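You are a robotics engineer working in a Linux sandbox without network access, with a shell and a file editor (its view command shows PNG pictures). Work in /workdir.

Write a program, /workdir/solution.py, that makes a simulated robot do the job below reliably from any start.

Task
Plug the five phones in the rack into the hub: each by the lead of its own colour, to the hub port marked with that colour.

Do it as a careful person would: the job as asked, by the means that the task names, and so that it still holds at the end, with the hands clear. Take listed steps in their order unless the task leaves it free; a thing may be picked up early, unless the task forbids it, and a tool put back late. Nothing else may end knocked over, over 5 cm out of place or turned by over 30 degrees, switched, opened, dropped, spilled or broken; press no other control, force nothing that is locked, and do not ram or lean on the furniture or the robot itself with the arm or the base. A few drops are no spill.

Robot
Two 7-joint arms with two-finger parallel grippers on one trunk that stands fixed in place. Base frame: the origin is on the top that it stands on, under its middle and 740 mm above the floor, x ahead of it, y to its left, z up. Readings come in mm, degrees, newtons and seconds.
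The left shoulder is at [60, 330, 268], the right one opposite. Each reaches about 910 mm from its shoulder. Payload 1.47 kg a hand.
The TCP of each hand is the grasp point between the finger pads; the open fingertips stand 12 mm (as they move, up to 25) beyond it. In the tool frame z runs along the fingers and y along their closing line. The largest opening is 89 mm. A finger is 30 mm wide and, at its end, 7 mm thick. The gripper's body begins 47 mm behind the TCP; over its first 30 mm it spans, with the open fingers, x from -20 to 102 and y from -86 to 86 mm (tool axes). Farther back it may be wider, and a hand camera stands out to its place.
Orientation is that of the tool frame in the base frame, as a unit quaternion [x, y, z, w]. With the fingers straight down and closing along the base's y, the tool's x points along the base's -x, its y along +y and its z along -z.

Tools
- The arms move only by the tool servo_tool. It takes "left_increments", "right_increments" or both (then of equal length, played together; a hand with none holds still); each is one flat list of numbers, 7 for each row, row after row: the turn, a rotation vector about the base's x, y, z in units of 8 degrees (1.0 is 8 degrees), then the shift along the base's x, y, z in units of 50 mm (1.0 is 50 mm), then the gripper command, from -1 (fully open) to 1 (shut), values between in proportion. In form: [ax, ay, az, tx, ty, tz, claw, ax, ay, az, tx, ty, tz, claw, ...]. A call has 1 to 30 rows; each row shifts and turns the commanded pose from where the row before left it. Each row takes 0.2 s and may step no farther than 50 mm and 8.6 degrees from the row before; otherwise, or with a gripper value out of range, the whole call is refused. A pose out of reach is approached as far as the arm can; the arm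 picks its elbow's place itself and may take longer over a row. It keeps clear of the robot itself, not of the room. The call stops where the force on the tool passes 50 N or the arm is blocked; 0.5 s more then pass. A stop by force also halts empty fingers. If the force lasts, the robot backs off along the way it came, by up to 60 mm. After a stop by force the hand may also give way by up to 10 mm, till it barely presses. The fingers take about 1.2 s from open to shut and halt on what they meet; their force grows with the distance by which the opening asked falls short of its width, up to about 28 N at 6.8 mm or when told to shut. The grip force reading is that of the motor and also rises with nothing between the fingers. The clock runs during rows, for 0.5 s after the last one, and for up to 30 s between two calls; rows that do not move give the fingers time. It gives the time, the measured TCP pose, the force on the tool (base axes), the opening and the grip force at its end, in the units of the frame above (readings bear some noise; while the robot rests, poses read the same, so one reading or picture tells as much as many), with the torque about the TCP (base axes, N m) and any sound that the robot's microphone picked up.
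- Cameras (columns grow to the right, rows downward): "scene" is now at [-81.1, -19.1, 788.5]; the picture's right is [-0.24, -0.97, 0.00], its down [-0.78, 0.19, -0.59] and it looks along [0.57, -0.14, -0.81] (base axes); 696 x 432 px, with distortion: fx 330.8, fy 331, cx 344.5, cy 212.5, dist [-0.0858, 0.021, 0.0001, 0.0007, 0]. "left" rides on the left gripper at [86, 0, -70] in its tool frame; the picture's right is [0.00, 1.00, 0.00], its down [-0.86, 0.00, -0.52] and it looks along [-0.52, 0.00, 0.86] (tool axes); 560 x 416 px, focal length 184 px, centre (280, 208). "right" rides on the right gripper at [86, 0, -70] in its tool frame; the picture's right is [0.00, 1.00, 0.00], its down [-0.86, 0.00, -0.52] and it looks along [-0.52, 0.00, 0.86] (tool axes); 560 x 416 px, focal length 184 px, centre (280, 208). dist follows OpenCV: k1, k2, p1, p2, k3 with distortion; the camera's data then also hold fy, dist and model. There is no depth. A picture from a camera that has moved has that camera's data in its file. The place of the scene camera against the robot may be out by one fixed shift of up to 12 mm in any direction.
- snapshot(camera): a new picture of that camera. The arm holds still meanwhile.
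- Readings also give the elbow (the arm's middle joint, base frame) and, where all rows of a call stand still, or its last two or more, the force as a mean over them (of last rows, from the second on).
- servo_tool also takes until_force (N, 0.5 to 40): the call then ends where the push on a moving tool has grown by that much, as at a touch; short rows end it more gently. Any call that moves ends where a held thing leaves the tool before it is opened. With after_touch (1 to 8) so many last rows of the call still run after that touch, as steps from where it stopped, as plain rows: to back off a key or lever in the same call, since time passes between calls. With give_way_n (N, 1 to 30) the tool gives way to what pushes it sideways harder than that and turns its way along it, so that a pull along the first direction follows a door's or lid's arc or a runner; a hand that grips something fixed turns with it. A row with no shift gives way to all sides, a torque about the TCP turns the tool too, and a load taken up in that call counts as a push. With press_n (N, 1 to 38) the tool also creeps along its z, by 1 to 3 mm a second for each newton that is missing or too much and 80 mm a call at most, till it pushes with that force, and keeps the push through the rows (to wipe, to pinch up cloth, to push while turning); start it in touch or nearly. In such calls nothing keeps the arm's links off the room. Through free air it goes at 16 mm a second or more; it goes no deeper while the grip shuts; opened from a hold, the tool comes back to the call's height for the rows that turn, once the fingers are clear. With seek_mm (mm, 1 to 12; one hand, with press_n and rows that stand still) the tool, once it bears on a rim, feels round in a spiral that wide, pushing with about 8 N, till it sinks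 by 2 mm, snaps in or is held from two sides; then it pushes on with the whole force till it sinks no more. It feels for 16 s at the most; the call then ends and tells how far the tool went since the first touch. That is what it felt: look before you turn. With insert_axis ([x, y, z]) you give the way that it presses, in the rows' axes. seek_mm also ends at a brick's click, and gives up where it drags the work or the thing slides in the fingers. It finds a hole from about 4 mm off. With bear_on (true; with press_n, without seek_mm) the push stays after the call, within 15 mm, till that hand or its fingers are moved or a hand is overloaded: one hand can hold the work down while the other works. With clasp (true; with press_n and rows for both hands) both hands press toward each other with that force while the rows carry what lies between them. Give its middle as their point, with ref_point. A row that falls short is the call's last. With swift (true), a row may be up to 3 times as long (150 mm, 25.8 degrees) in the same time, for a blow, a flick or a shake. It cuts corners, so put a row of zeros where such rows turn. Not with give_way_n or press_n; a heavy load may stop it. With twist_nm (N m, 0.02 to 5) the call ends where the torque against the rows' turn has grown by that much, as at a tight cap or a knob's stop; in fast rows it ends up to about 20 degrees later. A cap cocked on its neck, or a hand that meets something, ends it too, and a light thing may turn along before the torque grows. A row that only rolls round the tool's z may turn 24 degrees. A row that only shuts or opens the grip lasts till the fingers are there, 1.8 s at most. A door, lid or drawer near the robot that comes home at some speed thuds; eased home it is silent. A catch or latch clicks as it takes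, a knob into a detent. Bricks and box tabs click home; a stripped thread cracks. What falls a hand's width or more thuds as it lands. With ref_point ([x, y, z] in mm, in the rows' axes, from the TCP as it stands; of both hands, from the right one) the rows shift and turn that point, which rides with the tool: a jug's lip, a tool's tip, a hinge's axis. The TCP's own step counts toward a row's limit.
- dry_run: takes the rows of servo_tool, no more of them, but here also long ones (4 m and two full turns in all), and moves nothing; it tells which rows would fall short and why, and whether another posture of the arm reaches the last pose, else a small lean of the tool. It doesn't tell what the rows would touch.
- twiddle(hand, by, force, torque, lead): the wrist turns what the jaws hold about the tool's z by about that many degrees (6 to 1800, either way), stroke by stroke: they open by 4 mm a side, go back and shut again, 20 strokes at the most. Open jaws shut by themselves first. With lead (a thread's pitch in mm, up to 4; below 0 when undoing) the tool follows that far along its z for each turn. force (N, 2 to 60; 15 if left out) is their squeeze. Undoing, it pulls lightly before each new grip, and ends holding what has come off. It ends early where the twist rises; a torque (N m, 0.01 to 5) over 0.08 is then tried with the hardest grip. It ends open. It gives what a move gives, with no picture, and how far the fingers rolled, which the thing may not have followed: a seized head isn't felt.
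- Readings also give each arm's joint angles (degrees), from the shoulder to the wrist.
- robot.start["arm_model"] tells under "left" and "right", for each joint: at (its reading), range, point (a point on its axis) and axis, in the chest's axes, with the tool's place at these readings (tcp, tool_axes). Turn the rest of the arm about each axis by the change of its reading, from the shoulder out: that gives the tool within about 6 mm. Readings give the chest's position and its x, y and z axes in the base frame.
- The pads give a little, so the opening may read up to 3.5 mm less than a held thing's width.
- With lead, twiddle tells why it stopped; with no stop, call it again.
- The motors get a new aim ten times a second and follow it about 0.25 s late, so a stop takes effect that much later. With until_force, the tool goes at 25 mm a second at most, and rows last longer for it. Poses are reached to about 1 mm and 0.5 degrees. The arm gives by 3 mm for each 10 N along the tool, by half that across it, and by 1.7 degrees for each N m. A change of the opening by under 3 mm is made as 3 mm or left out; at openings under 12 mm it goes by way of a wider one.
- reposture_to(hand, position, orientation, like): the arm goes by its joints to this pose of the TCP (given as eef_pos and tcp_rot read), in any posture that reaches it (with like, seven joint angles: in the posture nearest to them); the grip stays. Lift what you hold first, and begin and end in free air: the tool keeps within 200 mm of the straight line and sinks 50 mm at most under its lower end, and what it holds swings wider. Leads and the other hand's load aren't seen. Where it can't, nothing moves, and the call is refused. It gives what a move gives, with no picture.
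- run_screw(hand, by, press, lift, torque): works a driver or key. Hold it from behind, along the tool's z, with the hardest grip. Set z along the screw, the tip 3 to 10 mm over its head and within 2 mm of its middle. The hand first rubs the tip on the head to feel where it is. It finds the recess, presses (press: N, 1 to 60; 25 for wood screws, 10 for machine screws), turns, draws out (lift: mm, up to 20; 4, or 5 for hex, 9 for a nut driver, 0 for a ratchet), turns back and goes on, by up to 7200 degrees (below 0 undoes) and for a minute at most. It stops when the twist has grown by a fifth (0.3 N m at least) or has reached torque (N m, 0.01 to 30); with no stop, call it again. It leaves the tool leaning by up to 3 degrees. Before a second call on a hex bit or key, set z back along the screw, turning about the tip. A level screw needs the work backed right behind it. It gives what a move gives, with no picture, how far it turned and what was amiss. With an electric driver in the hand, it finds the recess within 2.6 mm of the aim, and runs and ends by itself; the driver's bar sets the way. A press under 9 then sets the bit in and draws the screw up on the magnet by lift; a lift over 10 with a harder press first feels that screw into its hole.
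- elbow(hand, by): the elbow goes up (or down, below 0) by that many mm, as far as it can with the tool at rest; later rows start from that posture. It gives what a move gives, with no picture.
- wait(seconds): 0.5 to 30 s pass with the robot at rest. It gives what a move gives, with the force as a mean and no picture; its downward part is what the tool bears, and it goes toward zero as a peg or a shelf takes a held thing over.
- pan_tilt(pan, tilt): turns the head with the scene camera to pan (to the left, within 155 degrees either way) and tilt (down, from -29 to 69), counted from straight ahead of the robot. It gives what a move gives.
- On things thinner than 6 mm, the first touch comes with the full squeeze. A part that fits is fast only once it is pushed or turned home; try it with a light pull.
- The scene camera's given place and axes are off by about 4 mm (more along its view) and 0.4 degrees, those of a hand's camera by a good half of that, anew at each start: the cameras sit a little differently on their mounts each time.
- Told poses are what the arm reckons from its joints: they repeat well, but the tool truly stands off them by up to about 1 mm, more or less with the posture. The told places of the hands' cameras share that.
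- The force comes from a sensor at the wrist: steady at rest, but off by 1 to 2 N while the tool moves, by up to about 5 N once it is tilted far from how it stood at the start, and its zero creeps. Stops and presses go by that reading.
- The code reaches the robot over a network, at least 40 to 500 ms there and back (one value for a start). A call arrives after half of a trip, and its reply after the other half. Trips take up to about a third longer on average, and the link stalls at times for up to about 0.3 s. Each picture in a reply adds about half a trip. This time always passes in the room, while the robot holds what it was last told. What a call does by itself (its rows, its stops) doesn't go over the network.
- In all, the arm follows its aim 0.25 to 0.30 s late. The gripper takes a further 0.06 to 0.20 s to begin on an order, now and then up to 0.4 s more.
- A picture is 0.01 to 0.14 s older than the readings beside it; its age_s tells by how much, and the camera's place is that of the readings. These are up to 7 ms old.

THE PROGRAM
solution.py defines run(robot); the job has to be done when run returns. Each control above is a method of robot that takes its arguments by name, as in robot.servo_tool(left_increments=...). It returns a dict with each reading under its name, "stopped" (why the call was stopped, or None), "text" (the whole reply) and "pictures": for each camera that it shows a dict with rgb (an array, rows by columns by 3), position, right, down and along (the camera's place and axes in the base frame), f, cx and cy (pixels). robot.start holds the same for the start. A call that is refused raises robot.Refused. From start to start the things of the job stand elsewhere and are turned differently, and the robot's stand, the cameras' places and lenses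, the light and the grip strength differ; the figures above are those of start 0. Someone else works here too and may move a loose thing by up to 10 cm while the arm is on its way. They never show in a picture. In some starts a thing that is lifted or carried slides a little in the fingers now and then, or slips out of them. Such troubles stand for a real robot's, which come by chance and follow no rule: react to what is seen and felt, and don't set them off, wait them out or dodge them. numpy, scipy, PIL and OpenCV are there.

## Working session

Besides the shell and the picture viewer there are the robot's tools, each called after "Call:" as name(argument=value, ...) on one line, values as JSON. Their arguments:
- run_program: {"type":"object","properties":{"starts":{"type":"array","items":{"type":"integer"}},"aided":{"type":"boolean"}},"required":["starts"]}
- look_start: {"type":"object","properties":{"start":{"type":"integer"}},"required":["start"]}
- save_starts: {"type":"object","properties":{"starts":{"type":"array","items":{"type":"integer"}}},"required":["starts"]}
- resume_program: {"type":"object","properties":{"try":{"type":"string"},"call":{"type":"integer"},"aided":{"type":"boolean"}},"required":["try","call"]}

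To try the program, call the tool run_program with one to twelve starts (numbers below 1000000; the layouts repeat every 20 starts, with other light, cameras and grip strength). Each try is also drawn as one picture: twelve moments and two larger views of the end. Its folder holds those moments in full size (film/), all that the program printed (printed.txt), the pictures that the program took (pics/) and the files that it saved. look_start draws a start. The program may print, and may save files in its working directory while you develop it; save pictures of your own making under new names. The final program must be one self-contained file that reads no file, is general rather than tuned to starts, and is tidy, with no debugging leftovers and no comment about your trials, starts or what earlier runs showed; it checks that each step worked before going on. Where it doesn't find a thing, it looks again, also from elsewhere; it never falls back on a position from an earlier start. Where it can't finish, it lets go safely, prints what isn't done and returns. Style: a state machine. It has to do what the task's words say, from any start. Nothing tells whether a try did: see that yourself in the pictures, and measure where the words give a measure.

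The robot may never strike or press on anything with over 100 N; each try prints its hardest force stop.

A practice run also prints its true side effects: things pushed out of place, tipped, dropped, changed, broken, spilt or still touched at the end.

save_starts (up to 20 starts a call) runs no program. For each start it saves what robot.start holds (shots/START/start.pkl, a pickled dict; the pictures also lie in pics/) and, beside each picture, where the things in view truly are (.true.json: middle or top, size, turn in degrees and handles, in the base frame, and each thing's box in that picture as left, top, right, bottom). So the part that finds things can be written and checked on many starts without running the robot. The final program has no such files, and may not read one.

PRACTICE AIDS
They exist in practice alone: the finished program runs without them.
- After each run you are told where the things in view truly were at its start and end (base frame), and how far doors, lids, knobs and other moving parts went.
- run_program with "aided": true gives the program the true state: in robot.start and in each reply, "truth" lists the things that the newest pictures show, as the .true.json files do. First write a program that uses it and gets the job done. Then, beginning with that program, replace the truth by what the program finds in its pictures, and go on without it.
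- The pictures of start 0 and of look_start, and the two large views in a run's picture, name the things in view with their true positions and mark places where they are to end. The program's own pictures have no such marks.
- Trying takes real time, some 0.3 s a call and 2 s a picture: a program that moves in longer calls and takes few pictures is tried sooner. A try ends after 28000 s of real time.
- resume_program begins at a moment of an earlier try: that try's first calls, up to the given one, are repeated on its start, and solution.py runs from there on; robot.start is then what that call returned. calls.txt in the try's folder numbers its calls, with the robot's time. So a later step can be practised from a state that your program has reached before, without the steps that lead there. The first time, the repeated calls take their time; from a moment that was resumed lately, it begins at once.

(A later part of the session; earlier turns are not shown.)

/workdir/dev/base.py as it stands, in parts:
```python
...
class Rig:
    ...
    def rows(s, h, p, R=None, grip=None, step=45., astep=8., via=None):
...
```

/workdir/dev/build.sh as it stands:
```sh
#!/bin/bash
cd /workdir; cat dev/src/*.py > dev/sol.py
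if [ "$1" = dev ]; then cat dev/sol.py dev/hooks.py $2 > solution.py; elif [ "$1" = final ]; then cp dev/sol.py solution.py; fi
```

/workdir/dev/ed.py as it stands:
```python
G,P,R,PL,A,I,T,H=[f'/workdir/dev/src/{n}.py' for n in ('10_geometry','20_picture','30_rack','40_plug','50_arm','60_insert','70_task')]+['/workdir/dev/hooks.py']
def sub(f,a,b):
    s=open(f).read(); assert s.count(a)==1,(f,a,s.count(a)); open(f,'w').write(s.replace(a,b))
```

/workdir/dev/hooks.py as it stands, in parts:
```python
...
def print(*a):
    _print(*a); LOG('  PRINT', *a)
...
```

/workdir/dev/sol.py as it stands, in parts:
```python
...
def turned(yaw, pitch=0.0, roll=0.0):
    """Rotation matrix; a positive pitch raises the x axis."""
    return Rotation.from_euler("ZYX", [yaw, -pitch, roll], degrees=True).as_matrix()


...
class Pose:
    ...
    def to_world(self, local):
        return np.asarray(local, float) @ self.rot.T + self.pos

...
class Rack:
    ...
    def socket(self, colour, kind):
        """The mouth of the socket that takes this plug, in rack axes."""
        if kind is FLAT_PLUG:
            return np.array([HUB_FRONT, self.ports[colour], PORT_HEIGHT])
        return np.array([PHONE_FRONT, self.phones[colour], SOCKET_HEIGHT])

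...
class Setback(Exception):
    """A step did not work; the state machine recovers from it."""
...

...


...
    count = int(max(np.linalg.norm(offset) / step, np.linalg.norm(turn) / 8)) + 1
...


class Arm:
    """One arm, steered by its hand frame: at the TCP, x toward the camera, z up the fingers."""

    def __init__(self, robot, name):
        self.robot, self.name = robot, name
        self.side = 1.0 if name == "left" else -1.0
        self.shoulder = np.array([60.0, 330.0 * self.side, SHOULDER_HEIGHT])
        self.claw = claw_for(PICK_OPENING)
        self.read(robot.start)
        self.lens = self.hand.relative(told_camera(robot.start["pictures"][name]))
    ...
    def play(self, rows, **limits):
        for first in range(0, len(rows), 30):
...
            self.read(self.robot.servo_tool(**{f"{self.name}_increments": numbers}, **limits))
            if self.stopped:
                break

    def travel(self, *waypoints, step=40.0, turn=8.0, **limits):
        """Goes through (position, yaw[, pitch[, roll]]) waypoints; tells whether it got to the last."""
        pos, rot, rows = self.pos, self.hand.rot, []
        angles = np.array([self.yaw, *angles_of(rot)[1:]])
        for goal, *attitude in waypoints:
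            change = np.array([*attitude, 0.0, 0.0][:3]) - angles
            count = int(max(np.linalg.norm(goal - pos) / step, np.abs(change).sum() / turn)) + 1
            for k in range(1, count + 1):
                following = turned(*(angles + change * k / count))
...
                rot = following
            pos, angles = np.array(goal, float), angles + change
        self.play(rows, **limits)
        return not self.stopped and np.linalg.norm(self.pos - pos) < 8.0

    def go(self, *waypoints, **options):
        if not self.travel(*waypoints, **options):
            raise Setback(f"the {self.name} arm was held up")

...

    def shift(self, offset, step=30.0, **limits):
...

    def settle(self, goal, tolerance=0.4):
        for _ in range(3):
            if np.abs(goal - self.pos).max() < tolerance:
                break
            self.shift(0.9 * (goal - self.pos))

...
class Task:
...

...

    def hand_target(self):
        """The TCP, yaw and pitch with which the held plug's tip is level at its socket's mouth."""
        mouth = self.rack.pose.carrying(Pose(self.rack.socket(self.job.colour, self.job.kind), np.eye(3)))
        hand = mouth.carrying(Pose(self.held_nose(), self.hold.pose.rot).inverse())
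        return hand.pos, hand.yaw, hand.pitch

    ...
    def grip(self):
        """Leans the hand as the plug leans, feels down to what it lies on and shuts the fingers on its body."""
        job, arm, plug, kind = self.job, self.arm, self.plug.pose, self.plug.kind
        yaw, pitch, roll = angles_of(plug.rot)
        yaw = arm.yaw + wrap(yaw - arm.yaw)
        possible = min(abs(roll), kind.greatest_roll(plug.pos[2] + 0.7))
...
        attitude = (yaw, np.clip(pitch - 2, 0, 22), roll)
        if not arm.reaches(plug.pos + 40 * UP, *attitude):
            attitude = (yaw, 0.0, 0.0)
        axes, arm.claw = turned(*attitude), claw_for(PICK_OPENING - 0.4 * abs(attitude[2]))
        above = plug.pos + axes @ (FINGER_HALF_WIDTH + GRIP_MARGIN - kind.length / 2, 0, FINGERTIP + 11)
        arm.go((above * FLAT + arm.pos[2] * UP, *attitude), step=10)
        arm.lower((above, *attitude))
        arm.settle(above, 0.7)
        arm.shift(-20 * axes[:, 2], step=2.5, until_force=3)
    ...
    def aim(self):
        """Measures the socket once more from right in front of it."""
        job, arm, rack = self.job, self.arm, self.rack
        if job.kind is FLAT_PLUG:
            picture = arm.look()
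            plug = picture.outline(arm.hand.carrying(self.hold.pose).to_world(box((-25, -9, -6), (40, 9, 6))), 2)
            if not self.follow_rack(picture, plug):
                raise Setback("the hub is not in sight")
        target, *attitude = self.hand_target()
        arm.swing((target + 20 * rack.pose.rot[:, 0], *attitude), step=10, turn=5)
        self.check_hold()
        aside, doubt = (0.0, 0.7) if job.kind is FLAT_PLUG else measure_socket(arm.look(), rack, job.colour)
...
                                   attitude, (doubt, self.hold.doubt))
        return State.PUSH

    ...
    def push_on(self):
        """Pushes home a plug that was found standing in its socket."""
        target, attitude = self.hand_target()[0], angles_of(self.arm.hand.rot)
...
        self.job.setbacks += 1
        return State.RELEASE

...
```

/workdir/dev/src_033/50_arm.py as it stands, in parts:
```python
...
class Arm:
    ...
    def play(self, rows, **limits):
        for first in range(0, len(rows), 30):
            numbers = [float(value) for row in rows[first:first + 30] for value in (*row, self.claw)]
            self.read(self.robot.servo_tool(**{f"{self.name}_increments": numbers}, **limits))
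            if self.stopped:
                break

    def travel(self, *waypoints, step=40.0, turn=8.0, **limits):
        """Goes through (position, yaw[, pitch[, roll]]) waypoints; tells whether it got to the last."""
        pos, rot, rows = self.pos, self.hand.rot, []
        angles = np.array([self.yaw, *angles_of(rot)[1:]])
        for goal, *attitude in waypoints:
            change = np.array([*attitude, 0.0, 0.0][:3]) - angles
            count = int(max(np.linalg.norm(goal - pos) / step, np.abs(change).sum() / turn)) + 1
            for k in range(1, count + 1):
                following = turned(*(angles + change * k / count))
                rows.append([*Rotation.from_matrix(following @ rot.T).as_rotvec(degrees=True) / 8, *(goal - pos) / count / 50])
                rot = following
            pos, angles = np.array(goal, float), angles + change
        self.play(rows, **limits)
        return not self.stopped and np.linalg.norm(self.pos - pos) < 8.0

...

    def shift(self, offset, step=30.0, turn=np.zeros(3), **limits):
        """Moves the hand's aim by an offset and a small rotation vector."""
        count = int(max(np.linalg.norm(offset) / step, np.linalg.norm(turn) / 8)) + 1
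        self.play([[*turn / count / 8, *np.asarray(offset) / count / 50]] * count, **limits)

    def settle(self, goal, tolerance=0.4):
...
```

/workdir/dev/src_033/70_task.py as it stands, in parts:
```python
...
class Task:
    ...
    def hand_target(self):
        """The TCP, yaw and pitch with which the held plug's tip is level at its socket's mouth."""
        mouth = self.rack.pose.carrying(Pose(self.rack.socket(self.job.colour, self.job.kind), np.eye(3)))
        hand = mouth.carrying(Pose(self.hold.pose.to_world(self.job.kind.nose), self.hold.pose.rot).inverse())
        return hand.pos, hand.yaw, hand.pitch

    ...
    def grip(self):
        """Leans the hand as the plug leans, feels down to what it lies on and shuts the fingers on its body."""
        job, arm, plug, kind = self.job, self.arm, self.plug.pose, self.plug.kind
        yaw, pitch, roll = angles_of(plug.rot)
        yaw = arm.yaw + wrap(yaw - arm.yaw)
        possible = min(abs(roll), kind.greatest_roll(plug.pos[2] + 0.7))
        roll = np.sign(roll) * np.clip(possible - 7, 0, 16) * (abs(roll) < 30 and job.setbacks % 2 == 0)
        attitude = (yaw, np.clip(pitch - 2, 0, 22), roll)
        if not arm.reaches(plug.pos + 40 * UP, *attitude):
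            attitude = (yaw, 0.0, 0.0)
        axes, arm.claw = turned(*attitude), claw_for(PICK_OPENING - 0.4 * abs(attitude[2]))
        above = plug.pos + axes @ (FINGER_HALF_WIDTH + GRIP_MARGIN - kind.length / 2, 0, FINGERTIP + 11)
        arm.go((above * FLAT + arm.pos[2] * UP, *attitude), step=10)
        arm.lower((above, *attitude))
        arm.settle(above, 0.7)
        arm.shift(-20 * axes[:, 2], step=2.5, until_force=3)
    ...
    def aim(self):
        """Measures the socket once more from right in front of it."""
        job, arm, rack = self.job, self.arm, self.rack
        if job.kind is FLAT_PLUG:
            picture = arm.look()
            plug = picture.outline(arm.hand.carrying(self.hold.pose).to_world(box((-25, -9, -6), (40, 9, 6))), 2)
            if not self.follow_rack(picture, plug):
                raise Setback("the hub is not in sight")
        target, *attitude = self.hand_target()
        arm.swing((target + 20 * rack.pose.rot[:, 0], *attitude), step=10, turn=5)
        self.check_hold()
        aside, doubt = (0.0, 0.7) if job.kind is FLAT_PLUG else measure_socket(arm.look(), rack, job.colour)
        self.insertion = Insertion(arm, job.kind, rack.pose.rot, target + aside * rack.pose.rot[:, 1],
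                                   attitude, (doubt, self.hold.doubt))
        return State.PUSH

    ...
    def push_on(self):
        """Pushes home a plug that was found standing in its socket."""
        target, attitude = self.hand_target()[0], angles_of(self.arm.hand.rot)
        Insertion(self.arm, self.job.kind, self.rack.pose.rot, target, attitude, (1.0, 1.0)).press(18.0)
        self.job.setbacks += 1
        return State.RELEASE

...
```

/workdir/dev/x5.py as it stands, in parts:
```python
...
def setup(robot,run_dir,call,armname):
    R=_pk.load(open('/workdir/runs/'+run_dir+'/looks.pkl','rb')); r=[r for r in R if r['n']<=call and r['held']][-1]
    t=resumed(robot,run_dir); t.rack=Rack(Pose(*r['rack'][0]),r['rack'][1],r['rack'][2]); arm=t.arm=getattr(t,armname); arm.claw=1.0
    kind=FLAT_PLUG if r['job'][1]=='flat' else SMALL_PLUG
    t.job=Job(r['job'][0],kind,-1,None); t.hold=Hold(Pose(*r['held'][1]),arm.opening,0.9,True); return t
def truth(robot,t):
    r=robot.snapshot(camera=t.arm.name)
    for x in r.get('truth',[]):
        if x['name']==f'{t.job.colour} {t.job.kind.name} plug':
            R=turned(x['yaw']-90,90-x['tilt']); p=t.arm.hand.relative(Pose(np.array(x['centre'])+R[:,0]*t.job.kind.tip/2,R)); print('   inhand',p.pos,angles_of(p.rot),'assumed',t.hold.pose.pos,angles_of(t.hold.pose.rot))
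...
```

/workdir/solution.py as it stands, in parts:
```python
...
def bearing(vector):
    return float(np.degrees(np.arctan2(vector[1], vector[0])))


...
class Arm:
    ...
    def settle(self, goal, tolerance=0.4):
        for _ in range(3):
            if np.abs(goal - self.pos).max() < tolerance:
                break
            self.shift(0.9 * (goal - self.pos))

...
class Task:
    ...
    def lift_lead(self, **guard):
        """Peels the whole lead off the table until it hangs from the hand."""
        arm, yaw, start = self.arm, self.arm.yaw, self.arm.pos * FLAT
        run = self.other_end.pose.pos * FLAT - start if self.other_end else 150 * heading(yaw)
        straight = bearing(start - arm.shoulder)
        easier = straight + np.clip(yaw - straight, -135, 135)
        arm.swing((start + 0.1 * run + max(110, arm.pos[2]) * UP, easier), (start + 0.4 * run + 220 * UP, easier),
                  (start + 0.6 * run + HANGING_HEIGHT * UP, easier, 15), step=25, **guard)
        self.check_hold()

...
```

```bash
cd /workdir/dev; cp -r src src_033; cat > src/60_insert.py <<'EOF'
# ----------------------------------------------------------------- inserting

TOUCH_FORCE, ROCKING_FORCE, PROBE_FORCE, HOME_FORCE, HARDEST_PUSH = 2.5, 6.0, 11.0, 13.0, 30.0
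ROCKING_STROKES = (1, 0, -1, -1, 0, 1)


class Insertion:
    """Feels for a socket with the held plug, likeliest spot first, and pushes the plug home."""

    def __init__(self, arm, kind, nose, axes, target, attitude, doubt):
        """nose: the plug's tip in hand axes; target: the TCP with it at the mouth; doubt: along b and z."""
        self.arm, self.kind, self.nose, self.axes, self.target, self.attitude = arm, kind, nose, axes, target, attitude
        self.z, self.b = np.mgrid[-7:7.1:0.25, -5:5.1:0.25]
        self.belief = (1 + ((self.b / doubt[0]) ** 2 + (self.z / doubt[1]) ** 2) / 4) ** -3.0
        self.face, self.standoff, self.touch, self.sunk = -2.0, 4.0, None, 0.0

    def place(self):
        return (self.arm.pos - self.target) @ self.axes

    def likeliest(self):
        gain = cv2.GaussianBlur(cv2.blur(self.belief, (7, 7)), (0, 0), 1.5)
        spot = np.unravel_index(gain.argmax(), gain.shape)
        return np.array([0.0, self.b[spot], self.z[spot]])

    def rocking(self, angle):
        """Rows that pitch the hand up and down about the plug's tip, which frees a plug that sits askew."""
        turn = angle * self.axes[:, 1]
        offset = np.cross(self.arm.hand.rot @ self.nose, np.radians(turn))
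        return [row(stroke * turn, stroke * offset) for stroke in ROCKING_STROKES]

    def press(self, force_limit):
        """Pushes on, giving way sideways, and harder the deeper the tip sinks; tells whether it clicked.

        The wrist is turned against its yielding meanwhile, and the arm is left unloaded.
        """
        arm, self.touch, self.sunk = self.arm, None, 0.0
        rest, aim, wound, clicked = arm.force, arm.pos, np.zeros(3), False
        step, force = np.array([-self.standoff, 0.0, 0.0]), np.zeros(3)
        for _ in range(30):
            turn = 0.7 * Rotation.from_matrix(turned(*self.attitude) @ arm.hand.rot.T).as_rotvec(degrees=True)
            rocking = self.rocking(min(2.0 + 0.15 * force[0], 5.0)) if force[0] > ROCKING_FORCE and not clicked else []
            arm.play(even_rows(turn, self.axes @ step, 2.1) + rocking)
            aim, wound = aim + self.axes @ step, wound + turn
            force, place = (arm.force - rest) @ self.axes, self.place()
            if self.touch is None and force[0] > TOUCH_FORCE:
                self.touch = place
            if self.touch is not None:
                self.sunk = max(self.face, self.touch[0]) - place[0] - 0.04 * force[0]
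            clicked |= "snap" in arm.heard
            enough = HOME_FORCE if clicked else min(force_limit + 5.0 * self.sunk, HARDEST_PUSH)
            if arm.stopped or force[0] > enough or place[0] < -self.kind.tip - 7:
                break
            step = np.array([-1.8, 0.3 * force[1], 0.3 * force[2]])
        if not arm.stopped:
            arm.play(even_rows(-wound, arm.pos - aim, 4.0))
        return clicked or "snap" in arm.heard

    def probe(self, spot, force_limit):
        """Tries one spot, and learns from a miss."""
        arm = self.arm
        start = self.target + self.axes @ (spot + (self.standoff, 0.0, -0.4))
        arm.go((start, *self.attitude), step=5)
        arm.settle(start)
        if self.press(force_limit):
            return True
        self.draw_out()
        if self.touch is None or self.sunk > self.kind.tip - 1:
            raise Setback("the plug went in without clicking home")
        self.face, self.standoff = self.touch[0], max(self.touch[0], -1.0) + 3.0
        self.belief[(np.abs(self.b - self.touch[1]) < 0.9) & (np.abs(self.z - self.touch[2]) < 0.9)] *= 0.12
        return False

    def draw_out(self):
        """Pulls the plug straight back until its tip is clear of the socket."""
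        for _ in range(6):
            way = self.standoff - 0.5 - self.place()[0]
            if way < 1.0:
                break
            self.arm.shift(way * self.axes[:, 0], step=4)

    def search(self):
        return any(self.probe(self.likeliest(), PROBE_FORCE + 0.4 * count) for count in range(14))


EOF
python - <<'EOF'
from ed import *
sub(A,'''    def shift(self, offset, step=30.0, turn=np.zeros(3), **limits):
        """Moves the hand's aim by an offset and a small rotation vector."""
        count = int(max(np.linalg.norm(offset) / step, np.linalg.norm(turn) / 8)) + 1
        self.play([[*turn / count / 8, *np.asarray(offset) / count / 50]] * count, **limits)
''','''    def shift(self, offset, step=30.0, **limits):
        self.play(even_rows(np.zeros(3), offset, step), **limits)
''')
sub(A,'''class Arm:
''','''def row(turn, offset):
    """One servo row, less its grip, from a rotation vector and a shift."""
    return [*turn / 8, *offset / 50]


def even_rows(turn, offset, step):
    count = int(max(np.linalg.norm(offset) / step, np.linalg.norm(turn) / 8)) + 1
    return [row(turn / count, offset / count)] * count


class Arm:
''')
sub(A,'''numbers = [float(value) for row in rows[first:first + 30] for value in (*row, self.claw)]''','''numbers = [float(value) for motion in rows[first:first + 30] for value in (*motion, self.claw)]''')
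sub(A,'''rows.append([*Rotation.from_matrix(following @ rot.T).as_rotvec(degrees=True) / 8, *(goal - pos) / count / 50])''','''rows.append(row(Rotation.from_matrix(following @ rot.T).as_rotvec(degrees=True), (goal - pos) / count))''')
sub(T,'''        self.insertion = Insertion(arm, job.kind, rack.pose.rot, target + aside * rack.pose.rot[:, 1],
                                   attitude, (doubt, self.hold.doubt))
''','''        self.insertion = Insertion(arm, job.kind, self.held_nose(), rack.pose.rot, target + aside * rack.pose.rot[:, 1],
                                   attitude, (doubt, self.hold.doubt))
''')
sub(T,'''        Insertion(self.arm, self.job.kind, self.rack.pose.rot, target, attitude, (1.0, 1.0)).press(18.0)
''','''        Insertion(self.arm, self.job.kind, self.held_nose(), self.rack.pose.rot, target, attitude, (1.0, 1.0)).press(18.0)
''')
sub(T,'''    def hand_target(self):''','''    def held_nose(self):
        return self.hold.pose.to_world(self.job.kind.nose)

    def hand_target(self):''')
sub(T,'Pose(self.hold.pose.to_world(self.job.kind.nose), self.hold.pose.rot)','Pose(self.held_nose(), self.hold.pose.rot)')
sub(T,'''        roll = np.sign(roll) * np.clip(possible - 7, 0, 16) * (abs(roll) < 30 and job.setbacks % 2 == 0)
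''','''        roll = np.sign(roll) * np.clip(possible - 7, 0, 16) * (job.tethered and abs(roll) < 30 and job.setbacks % 2 == 0)
''')
EOF
grep -n "\brow\b" src/*.py | cut -c1-150; cd ..; bash dev/build.sh
cat > dev/x5b.py <<'EOF'
def real(t,name,dp=0,dz=0,db=0):
    arm,axes=t.arm,t.rack.pose.rot; target,yaw,pitch=t.hand_target(); nose=t.held_nose()
    att=(yaw,pitch+dp); target=target+turned(yaw,pitch)@nose-turned(*att)@nose+axes@(0,db,dz)
    ins=Insertion(arm,t.job.kind,nose,axes,target,att,(0.7,0.9)); pl=ins.place; pr=ins.press; st={}
    def place():
        p=pl()
        if 'f' in st: st['tr'].append(f"{p[0]:.1f}:{((arm.force-st['f'])@axes)[0]:.0f}")
        return p
    def press(l):
        st.update(f=arm.force,tr=[]); p0=pl(); r=pr(l); print('  ',name,r,p0[1:],' '.join(st['tr']),flush=True); st['rest']=st.pop('f'); return r
    ins.place,ins.press=place,press
    try: ins.search()
    except Setback as e: print('  setback',e)
    for _ in range(16):
        f=(arm.force-st['rest'])@axes
        if pl()[0]>3: break
        arm.shift(axes@np.array((2.5,0.3*f[1],0.3*f[2])))
def run(robot):
    t=setup(robot,'033_start134',406,'right'); truth(robot,t)
    for name,k in [('as is',{}),('p-5',dict(dp=-5)),('p-5',dict(dp=-5)),('p+5',dict(dp=5)),('p+8',dict(dp=8)),('p0',{}),('z+3',dict(dz=3)),('b+2 p-4',dict(db=2.5,dp=-4))]:
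        real(t,name,**k); truth(robot,t)
EOF
cat dev/sol.py dev/shim.py dev/x5.py dev/x5b.py > solution.py; python -m py_compile solution.py && echo ok
```

```text
src/20_picture.py:25:        """Pixel places (column, row) of points in the base frame."""
src/30_rack.py:41:    """The rack's rough pose from the row of five coloured marks, or None."""
src/30_rack.py:65:        for row, colour in enumerate(HUES):
src/30_rack.py:69:                seen[row, column] = max(seen[row, column], picture.sample(share, patch).mean())
src/40_plug.py:77:    for row, column in sorted(peaks, key=lambda peak: -best[tuple(peak)]):
src/40_plug.py:78:        centre = grid[row, column] + heights[level[row, column]] * UP
src/50_arm.py:17:def row(turn, offset):
src/50_arm.py:18:    """One servo row, less its grip, from a rotation vector and a shift."""
src/50_arm.py:24:    return [row(turn / count, offset / count)] * count
src/50_arm.py:96:                rows.append(row(Rotation.from_matrix(following @ rot.T).as_rotvec(degrees=True), (goal - pos) / count))
src/60_insert.py:29:        return [row(stroke * turn, stroke * offset) for stroke in ROCKING_STROKES]
ok
```

Call:
resume_program(try="033_start134", call=406, aided=true)

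```text
start 134: the program ran to its end; ended at 793 s after 232 calls; force stops 0; side effects: fr lead red a is still touched; picture: runs/035_start134/film.png
truly, at the start (base frame, mm): green lead middle [435.0, -474.0, 7.0]; green flat plug middle [292.0, -472.0, 9.0], turned 89.0 degrees; green small plug middle [577.0, -477.0, 9.0], turned -91.0 degrees; red lead middle [424.0, -436.0, 7.0]; red flat plug middle [568.0, -439.0, 9.0], turned -91.0 degrees; red small plug middle [283.0, -434.0, 9.0], turned 89.0 degrees; purple lead middle [436.0, -398.0, 7.0]; purple flat plug middle [292.0, -396.0, 9.0], turned 89.0 degrees; purple small plug middle [577.0, -401.0, 9.0], turned -91.0 degrees; blue lead middle [424.0, -360.0, 7.0]; blue flat plug middle [567.0, -363.0, 9.0], turned -91.0 degrees; blue small plug middle [282.0, -357.0, 9.0], turned 89.0 degrees; yellow lead middle [434.0, -322.0, 7.0]; yellow flat plug middle [291.0, -320.0, 9.0], turned 89.0 degrees; yellow small plug middle [575.0, -325.0, 9.0], turned -91.0 degrees; flashing hub middle [298.0, 10.0, 86.0], turned 104.0 degrees
truly, at the end (base frame, mm): green lead middle [419.0, 115.0, 44.0]; green flat plug middle [313.0, 121.0, 88.0], turned 105.0 degrees; green small plug middle [416.0, 40.0, 49.0], turned 106.0 degrees; red lead middle [483.0, -51.0, 38.0]; red flat plug middle [367.0, -27.0, 90.0], turned 104.0 degrees; red small plug middle [566.0, -149.0, 4.0], turned -152.0 degrees; purple lead middle [413.0, 137.0, 56.0]; purple flat plug middle [325.0, 70.0, 88.0], turned 103.0 degrees; purple small plug middle [374.0, 211.0, 49.0], turned 105.0 degrees; blue lead middle [434.0, 63.0, 46.0]; blue flat plug middle [338.0, 19.0, 88.0], turned 102.0 degrees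; blue small plug middle [395.0, 125.0, 49.0], turned 103.0 degrees; yellow lead middle [451.0, -23.0, 42.0]; yellow flat plug middle [363.0, -81.0, 88.0], turned 106.0 degrees; yellow small plug middle [438.0, -46.0, 49.0], turned 104.0 degrees; cased phone middle [356.0, -66.0, 49.0], turned 104.0 degrees
   inhand [ -7.05   0.24 -23.14] [-0.14 -6.77 -0.03] assumed [ -7.45  -0.   -21.28] [0.   0.69 0.  ]
   as is True [ 0.05 -0.39] 0.3:-0 -1.3:1 -3.2:2 -4.0:3 -4.6:5 -4.9:8 -6.8:7 -7.6:10 -9.5:9 -11.1:9 -11.2:11 -11.3:15
   inhand [ -5.88   0.45 -23.06] [-0.24 -2.05  0.23] assumed [ -7.45  -0.   -21.28] [0.   0.69 0.  ]
   p-5 True [ 0.04 -0.26] 0.1:0 -1.7:0 -2.4:1 -4.0:4 -4.5:6 -6.1:7 -6.8:8 -7.5:10 -8.8:9 -11.6:8 -11.7:12 -12.0:15
   inhand [ -5.75  -0.1  -22.71] [-0.15  1.53 -0.09] assumed [ -7.45  -0.   -21.28] [0.   0.69 0.  ]
   p-5 True [-0.34 -0.56] 0.1:0 -1.3:0 -2.5:2 -3.6:3 -4.7:4 -5.4:7 -7.8:7 -8.3:9 -11.2:5 -11.2:9 -11.5:14
   inhand [ -5.82   0.3  -23.12] [-0.04  1.34 -0.08] assumed [ -7.45  -0.   -21.28] [0.   0.69 0.  ]
   p+5 True [ 0.97 -0.15] 0.1:0 -1.0:0 -3.1:1 -3.7:2 -5.0:5 -5.8:6 -7.9:6 -8.7:10 -11.0:8 -11.9:10 -12.0:12 -12.2:17
   inhand [ -6.28   0.42 -23.2 ] [-0.14 -0.83  0.13] assumed [ -7.45  -0.   -21.28] [0.   0.69 0.  ]
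   p+8 True [-0.29 -0.74] -0.3:0 -1.6:0 -3.4:-0 -4.9:3 -5.4:5 -5.6:8 -7.2:10 -8.1:12 -11.1:10 -11.5:11 -12.1:15
   inhand [ -6.26   0.11 -22.74] [-0.04 -3.28 -0.03] assumed [ -7.45  -0.   -21.28] [0.   0.69 0.  ]
   p0 True [ 0.56 -0.49] 0.3:0 -1.7:0 -2.9:1 -4.5:2 -5.6:4 -6.4:6 -7.9:8 -9.5:6 -11.8:5 -12.0:9 -12.1:12 -12.2:15
   inhand [ -6.05   0.55 -22.72] [-0.35 -3.29  0.15] assumed [ -7.45  -0.   -21.28] [0.   0.69 0.  ]
   z+3 True [-0.32 -0.19] 0.2:0 -1.1:0 -3.2:0 -3.8:4 -5.5:3 -6.9:4 -7.3:7 -9.2:7 -11.2:6 -11.3:8 -12.6:11 -12.5:13
   inhand [ -5.36  -0.31 -23.04] [-0.02 -2.22 -0.21] assumed [ -7.45  -0.   -21.28] [0.   0.69 0.  ]
   b+2 p-4 False [0.43 0.1 ] 0.1:0 -1.6:1 -3.5:1 -3.5:3 -3.4:7 -3.6:10 -3.6:15 -3.6:18
   b+2 p-4 False [ 0.12 -0.8 ] -0.8:0 -1.8:0 -3.5:0 -3.6:3 -3.7:7 -3.9:10 -3.8:15
   b+2 p-4 False [ 0.46 -1.2 ] 0.2:-0 -1.7:0 -3.1:-0 -3.7:3 -4.0:6 -3.8:10 -4.1:13
   b+2 p-4 False [0.8 1. ] -0.2:0 -2.0:0 -3.4:0 -3.8:3 -3.7:6 -3.6:10 -4.0:13
   b+2 p-4 True [-0.66  0.3 ] 0.7:-0 -1.1:0 -3.0:-0 -3.9:3 -3.7:6 -3.8:9 -7.6:7 -8.5:7 -9.1:9 -12.7:5 -12.8:10 -12.7:12 -12.8:15
   inhand [ -5.65  -0.14 -23.19] [-0.37 -0.24  0.24] assumed [ -7.45  -0.   -21.28] [0.   0.69 0.  ]
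```

```bash
cd /workdir/dev; python - <<'EOF'
from ed import *
sub(A,'def row(turn, offset):','def servo_row(turn, offset):')
sub(A,'[row(turn / count','[servo_row(turn / count')
sub(A,'rows.append(row(','rows.append(servo_row(')
sub(A,'for motion in rows[first:first + 30] for value in (*motion, self.claw)]','for row in rows[first:first + 30] for value in (*row, self.claw)]')
sub(I,'[row(stroke','[servo_row(stroke')
sub(I,'for _ in range(6):','for _ in range(3):')
sub(T,'''        straight = bearing(start - arm.shoulder)
        easier =''','''        straight, self.other_end = bearing(start - arm.shoulder), None
        easier =''')
EOF
cd ..; bash dev/build.sh dev; python -m py_compile solution.py && echo ok
```

```text
ok
```

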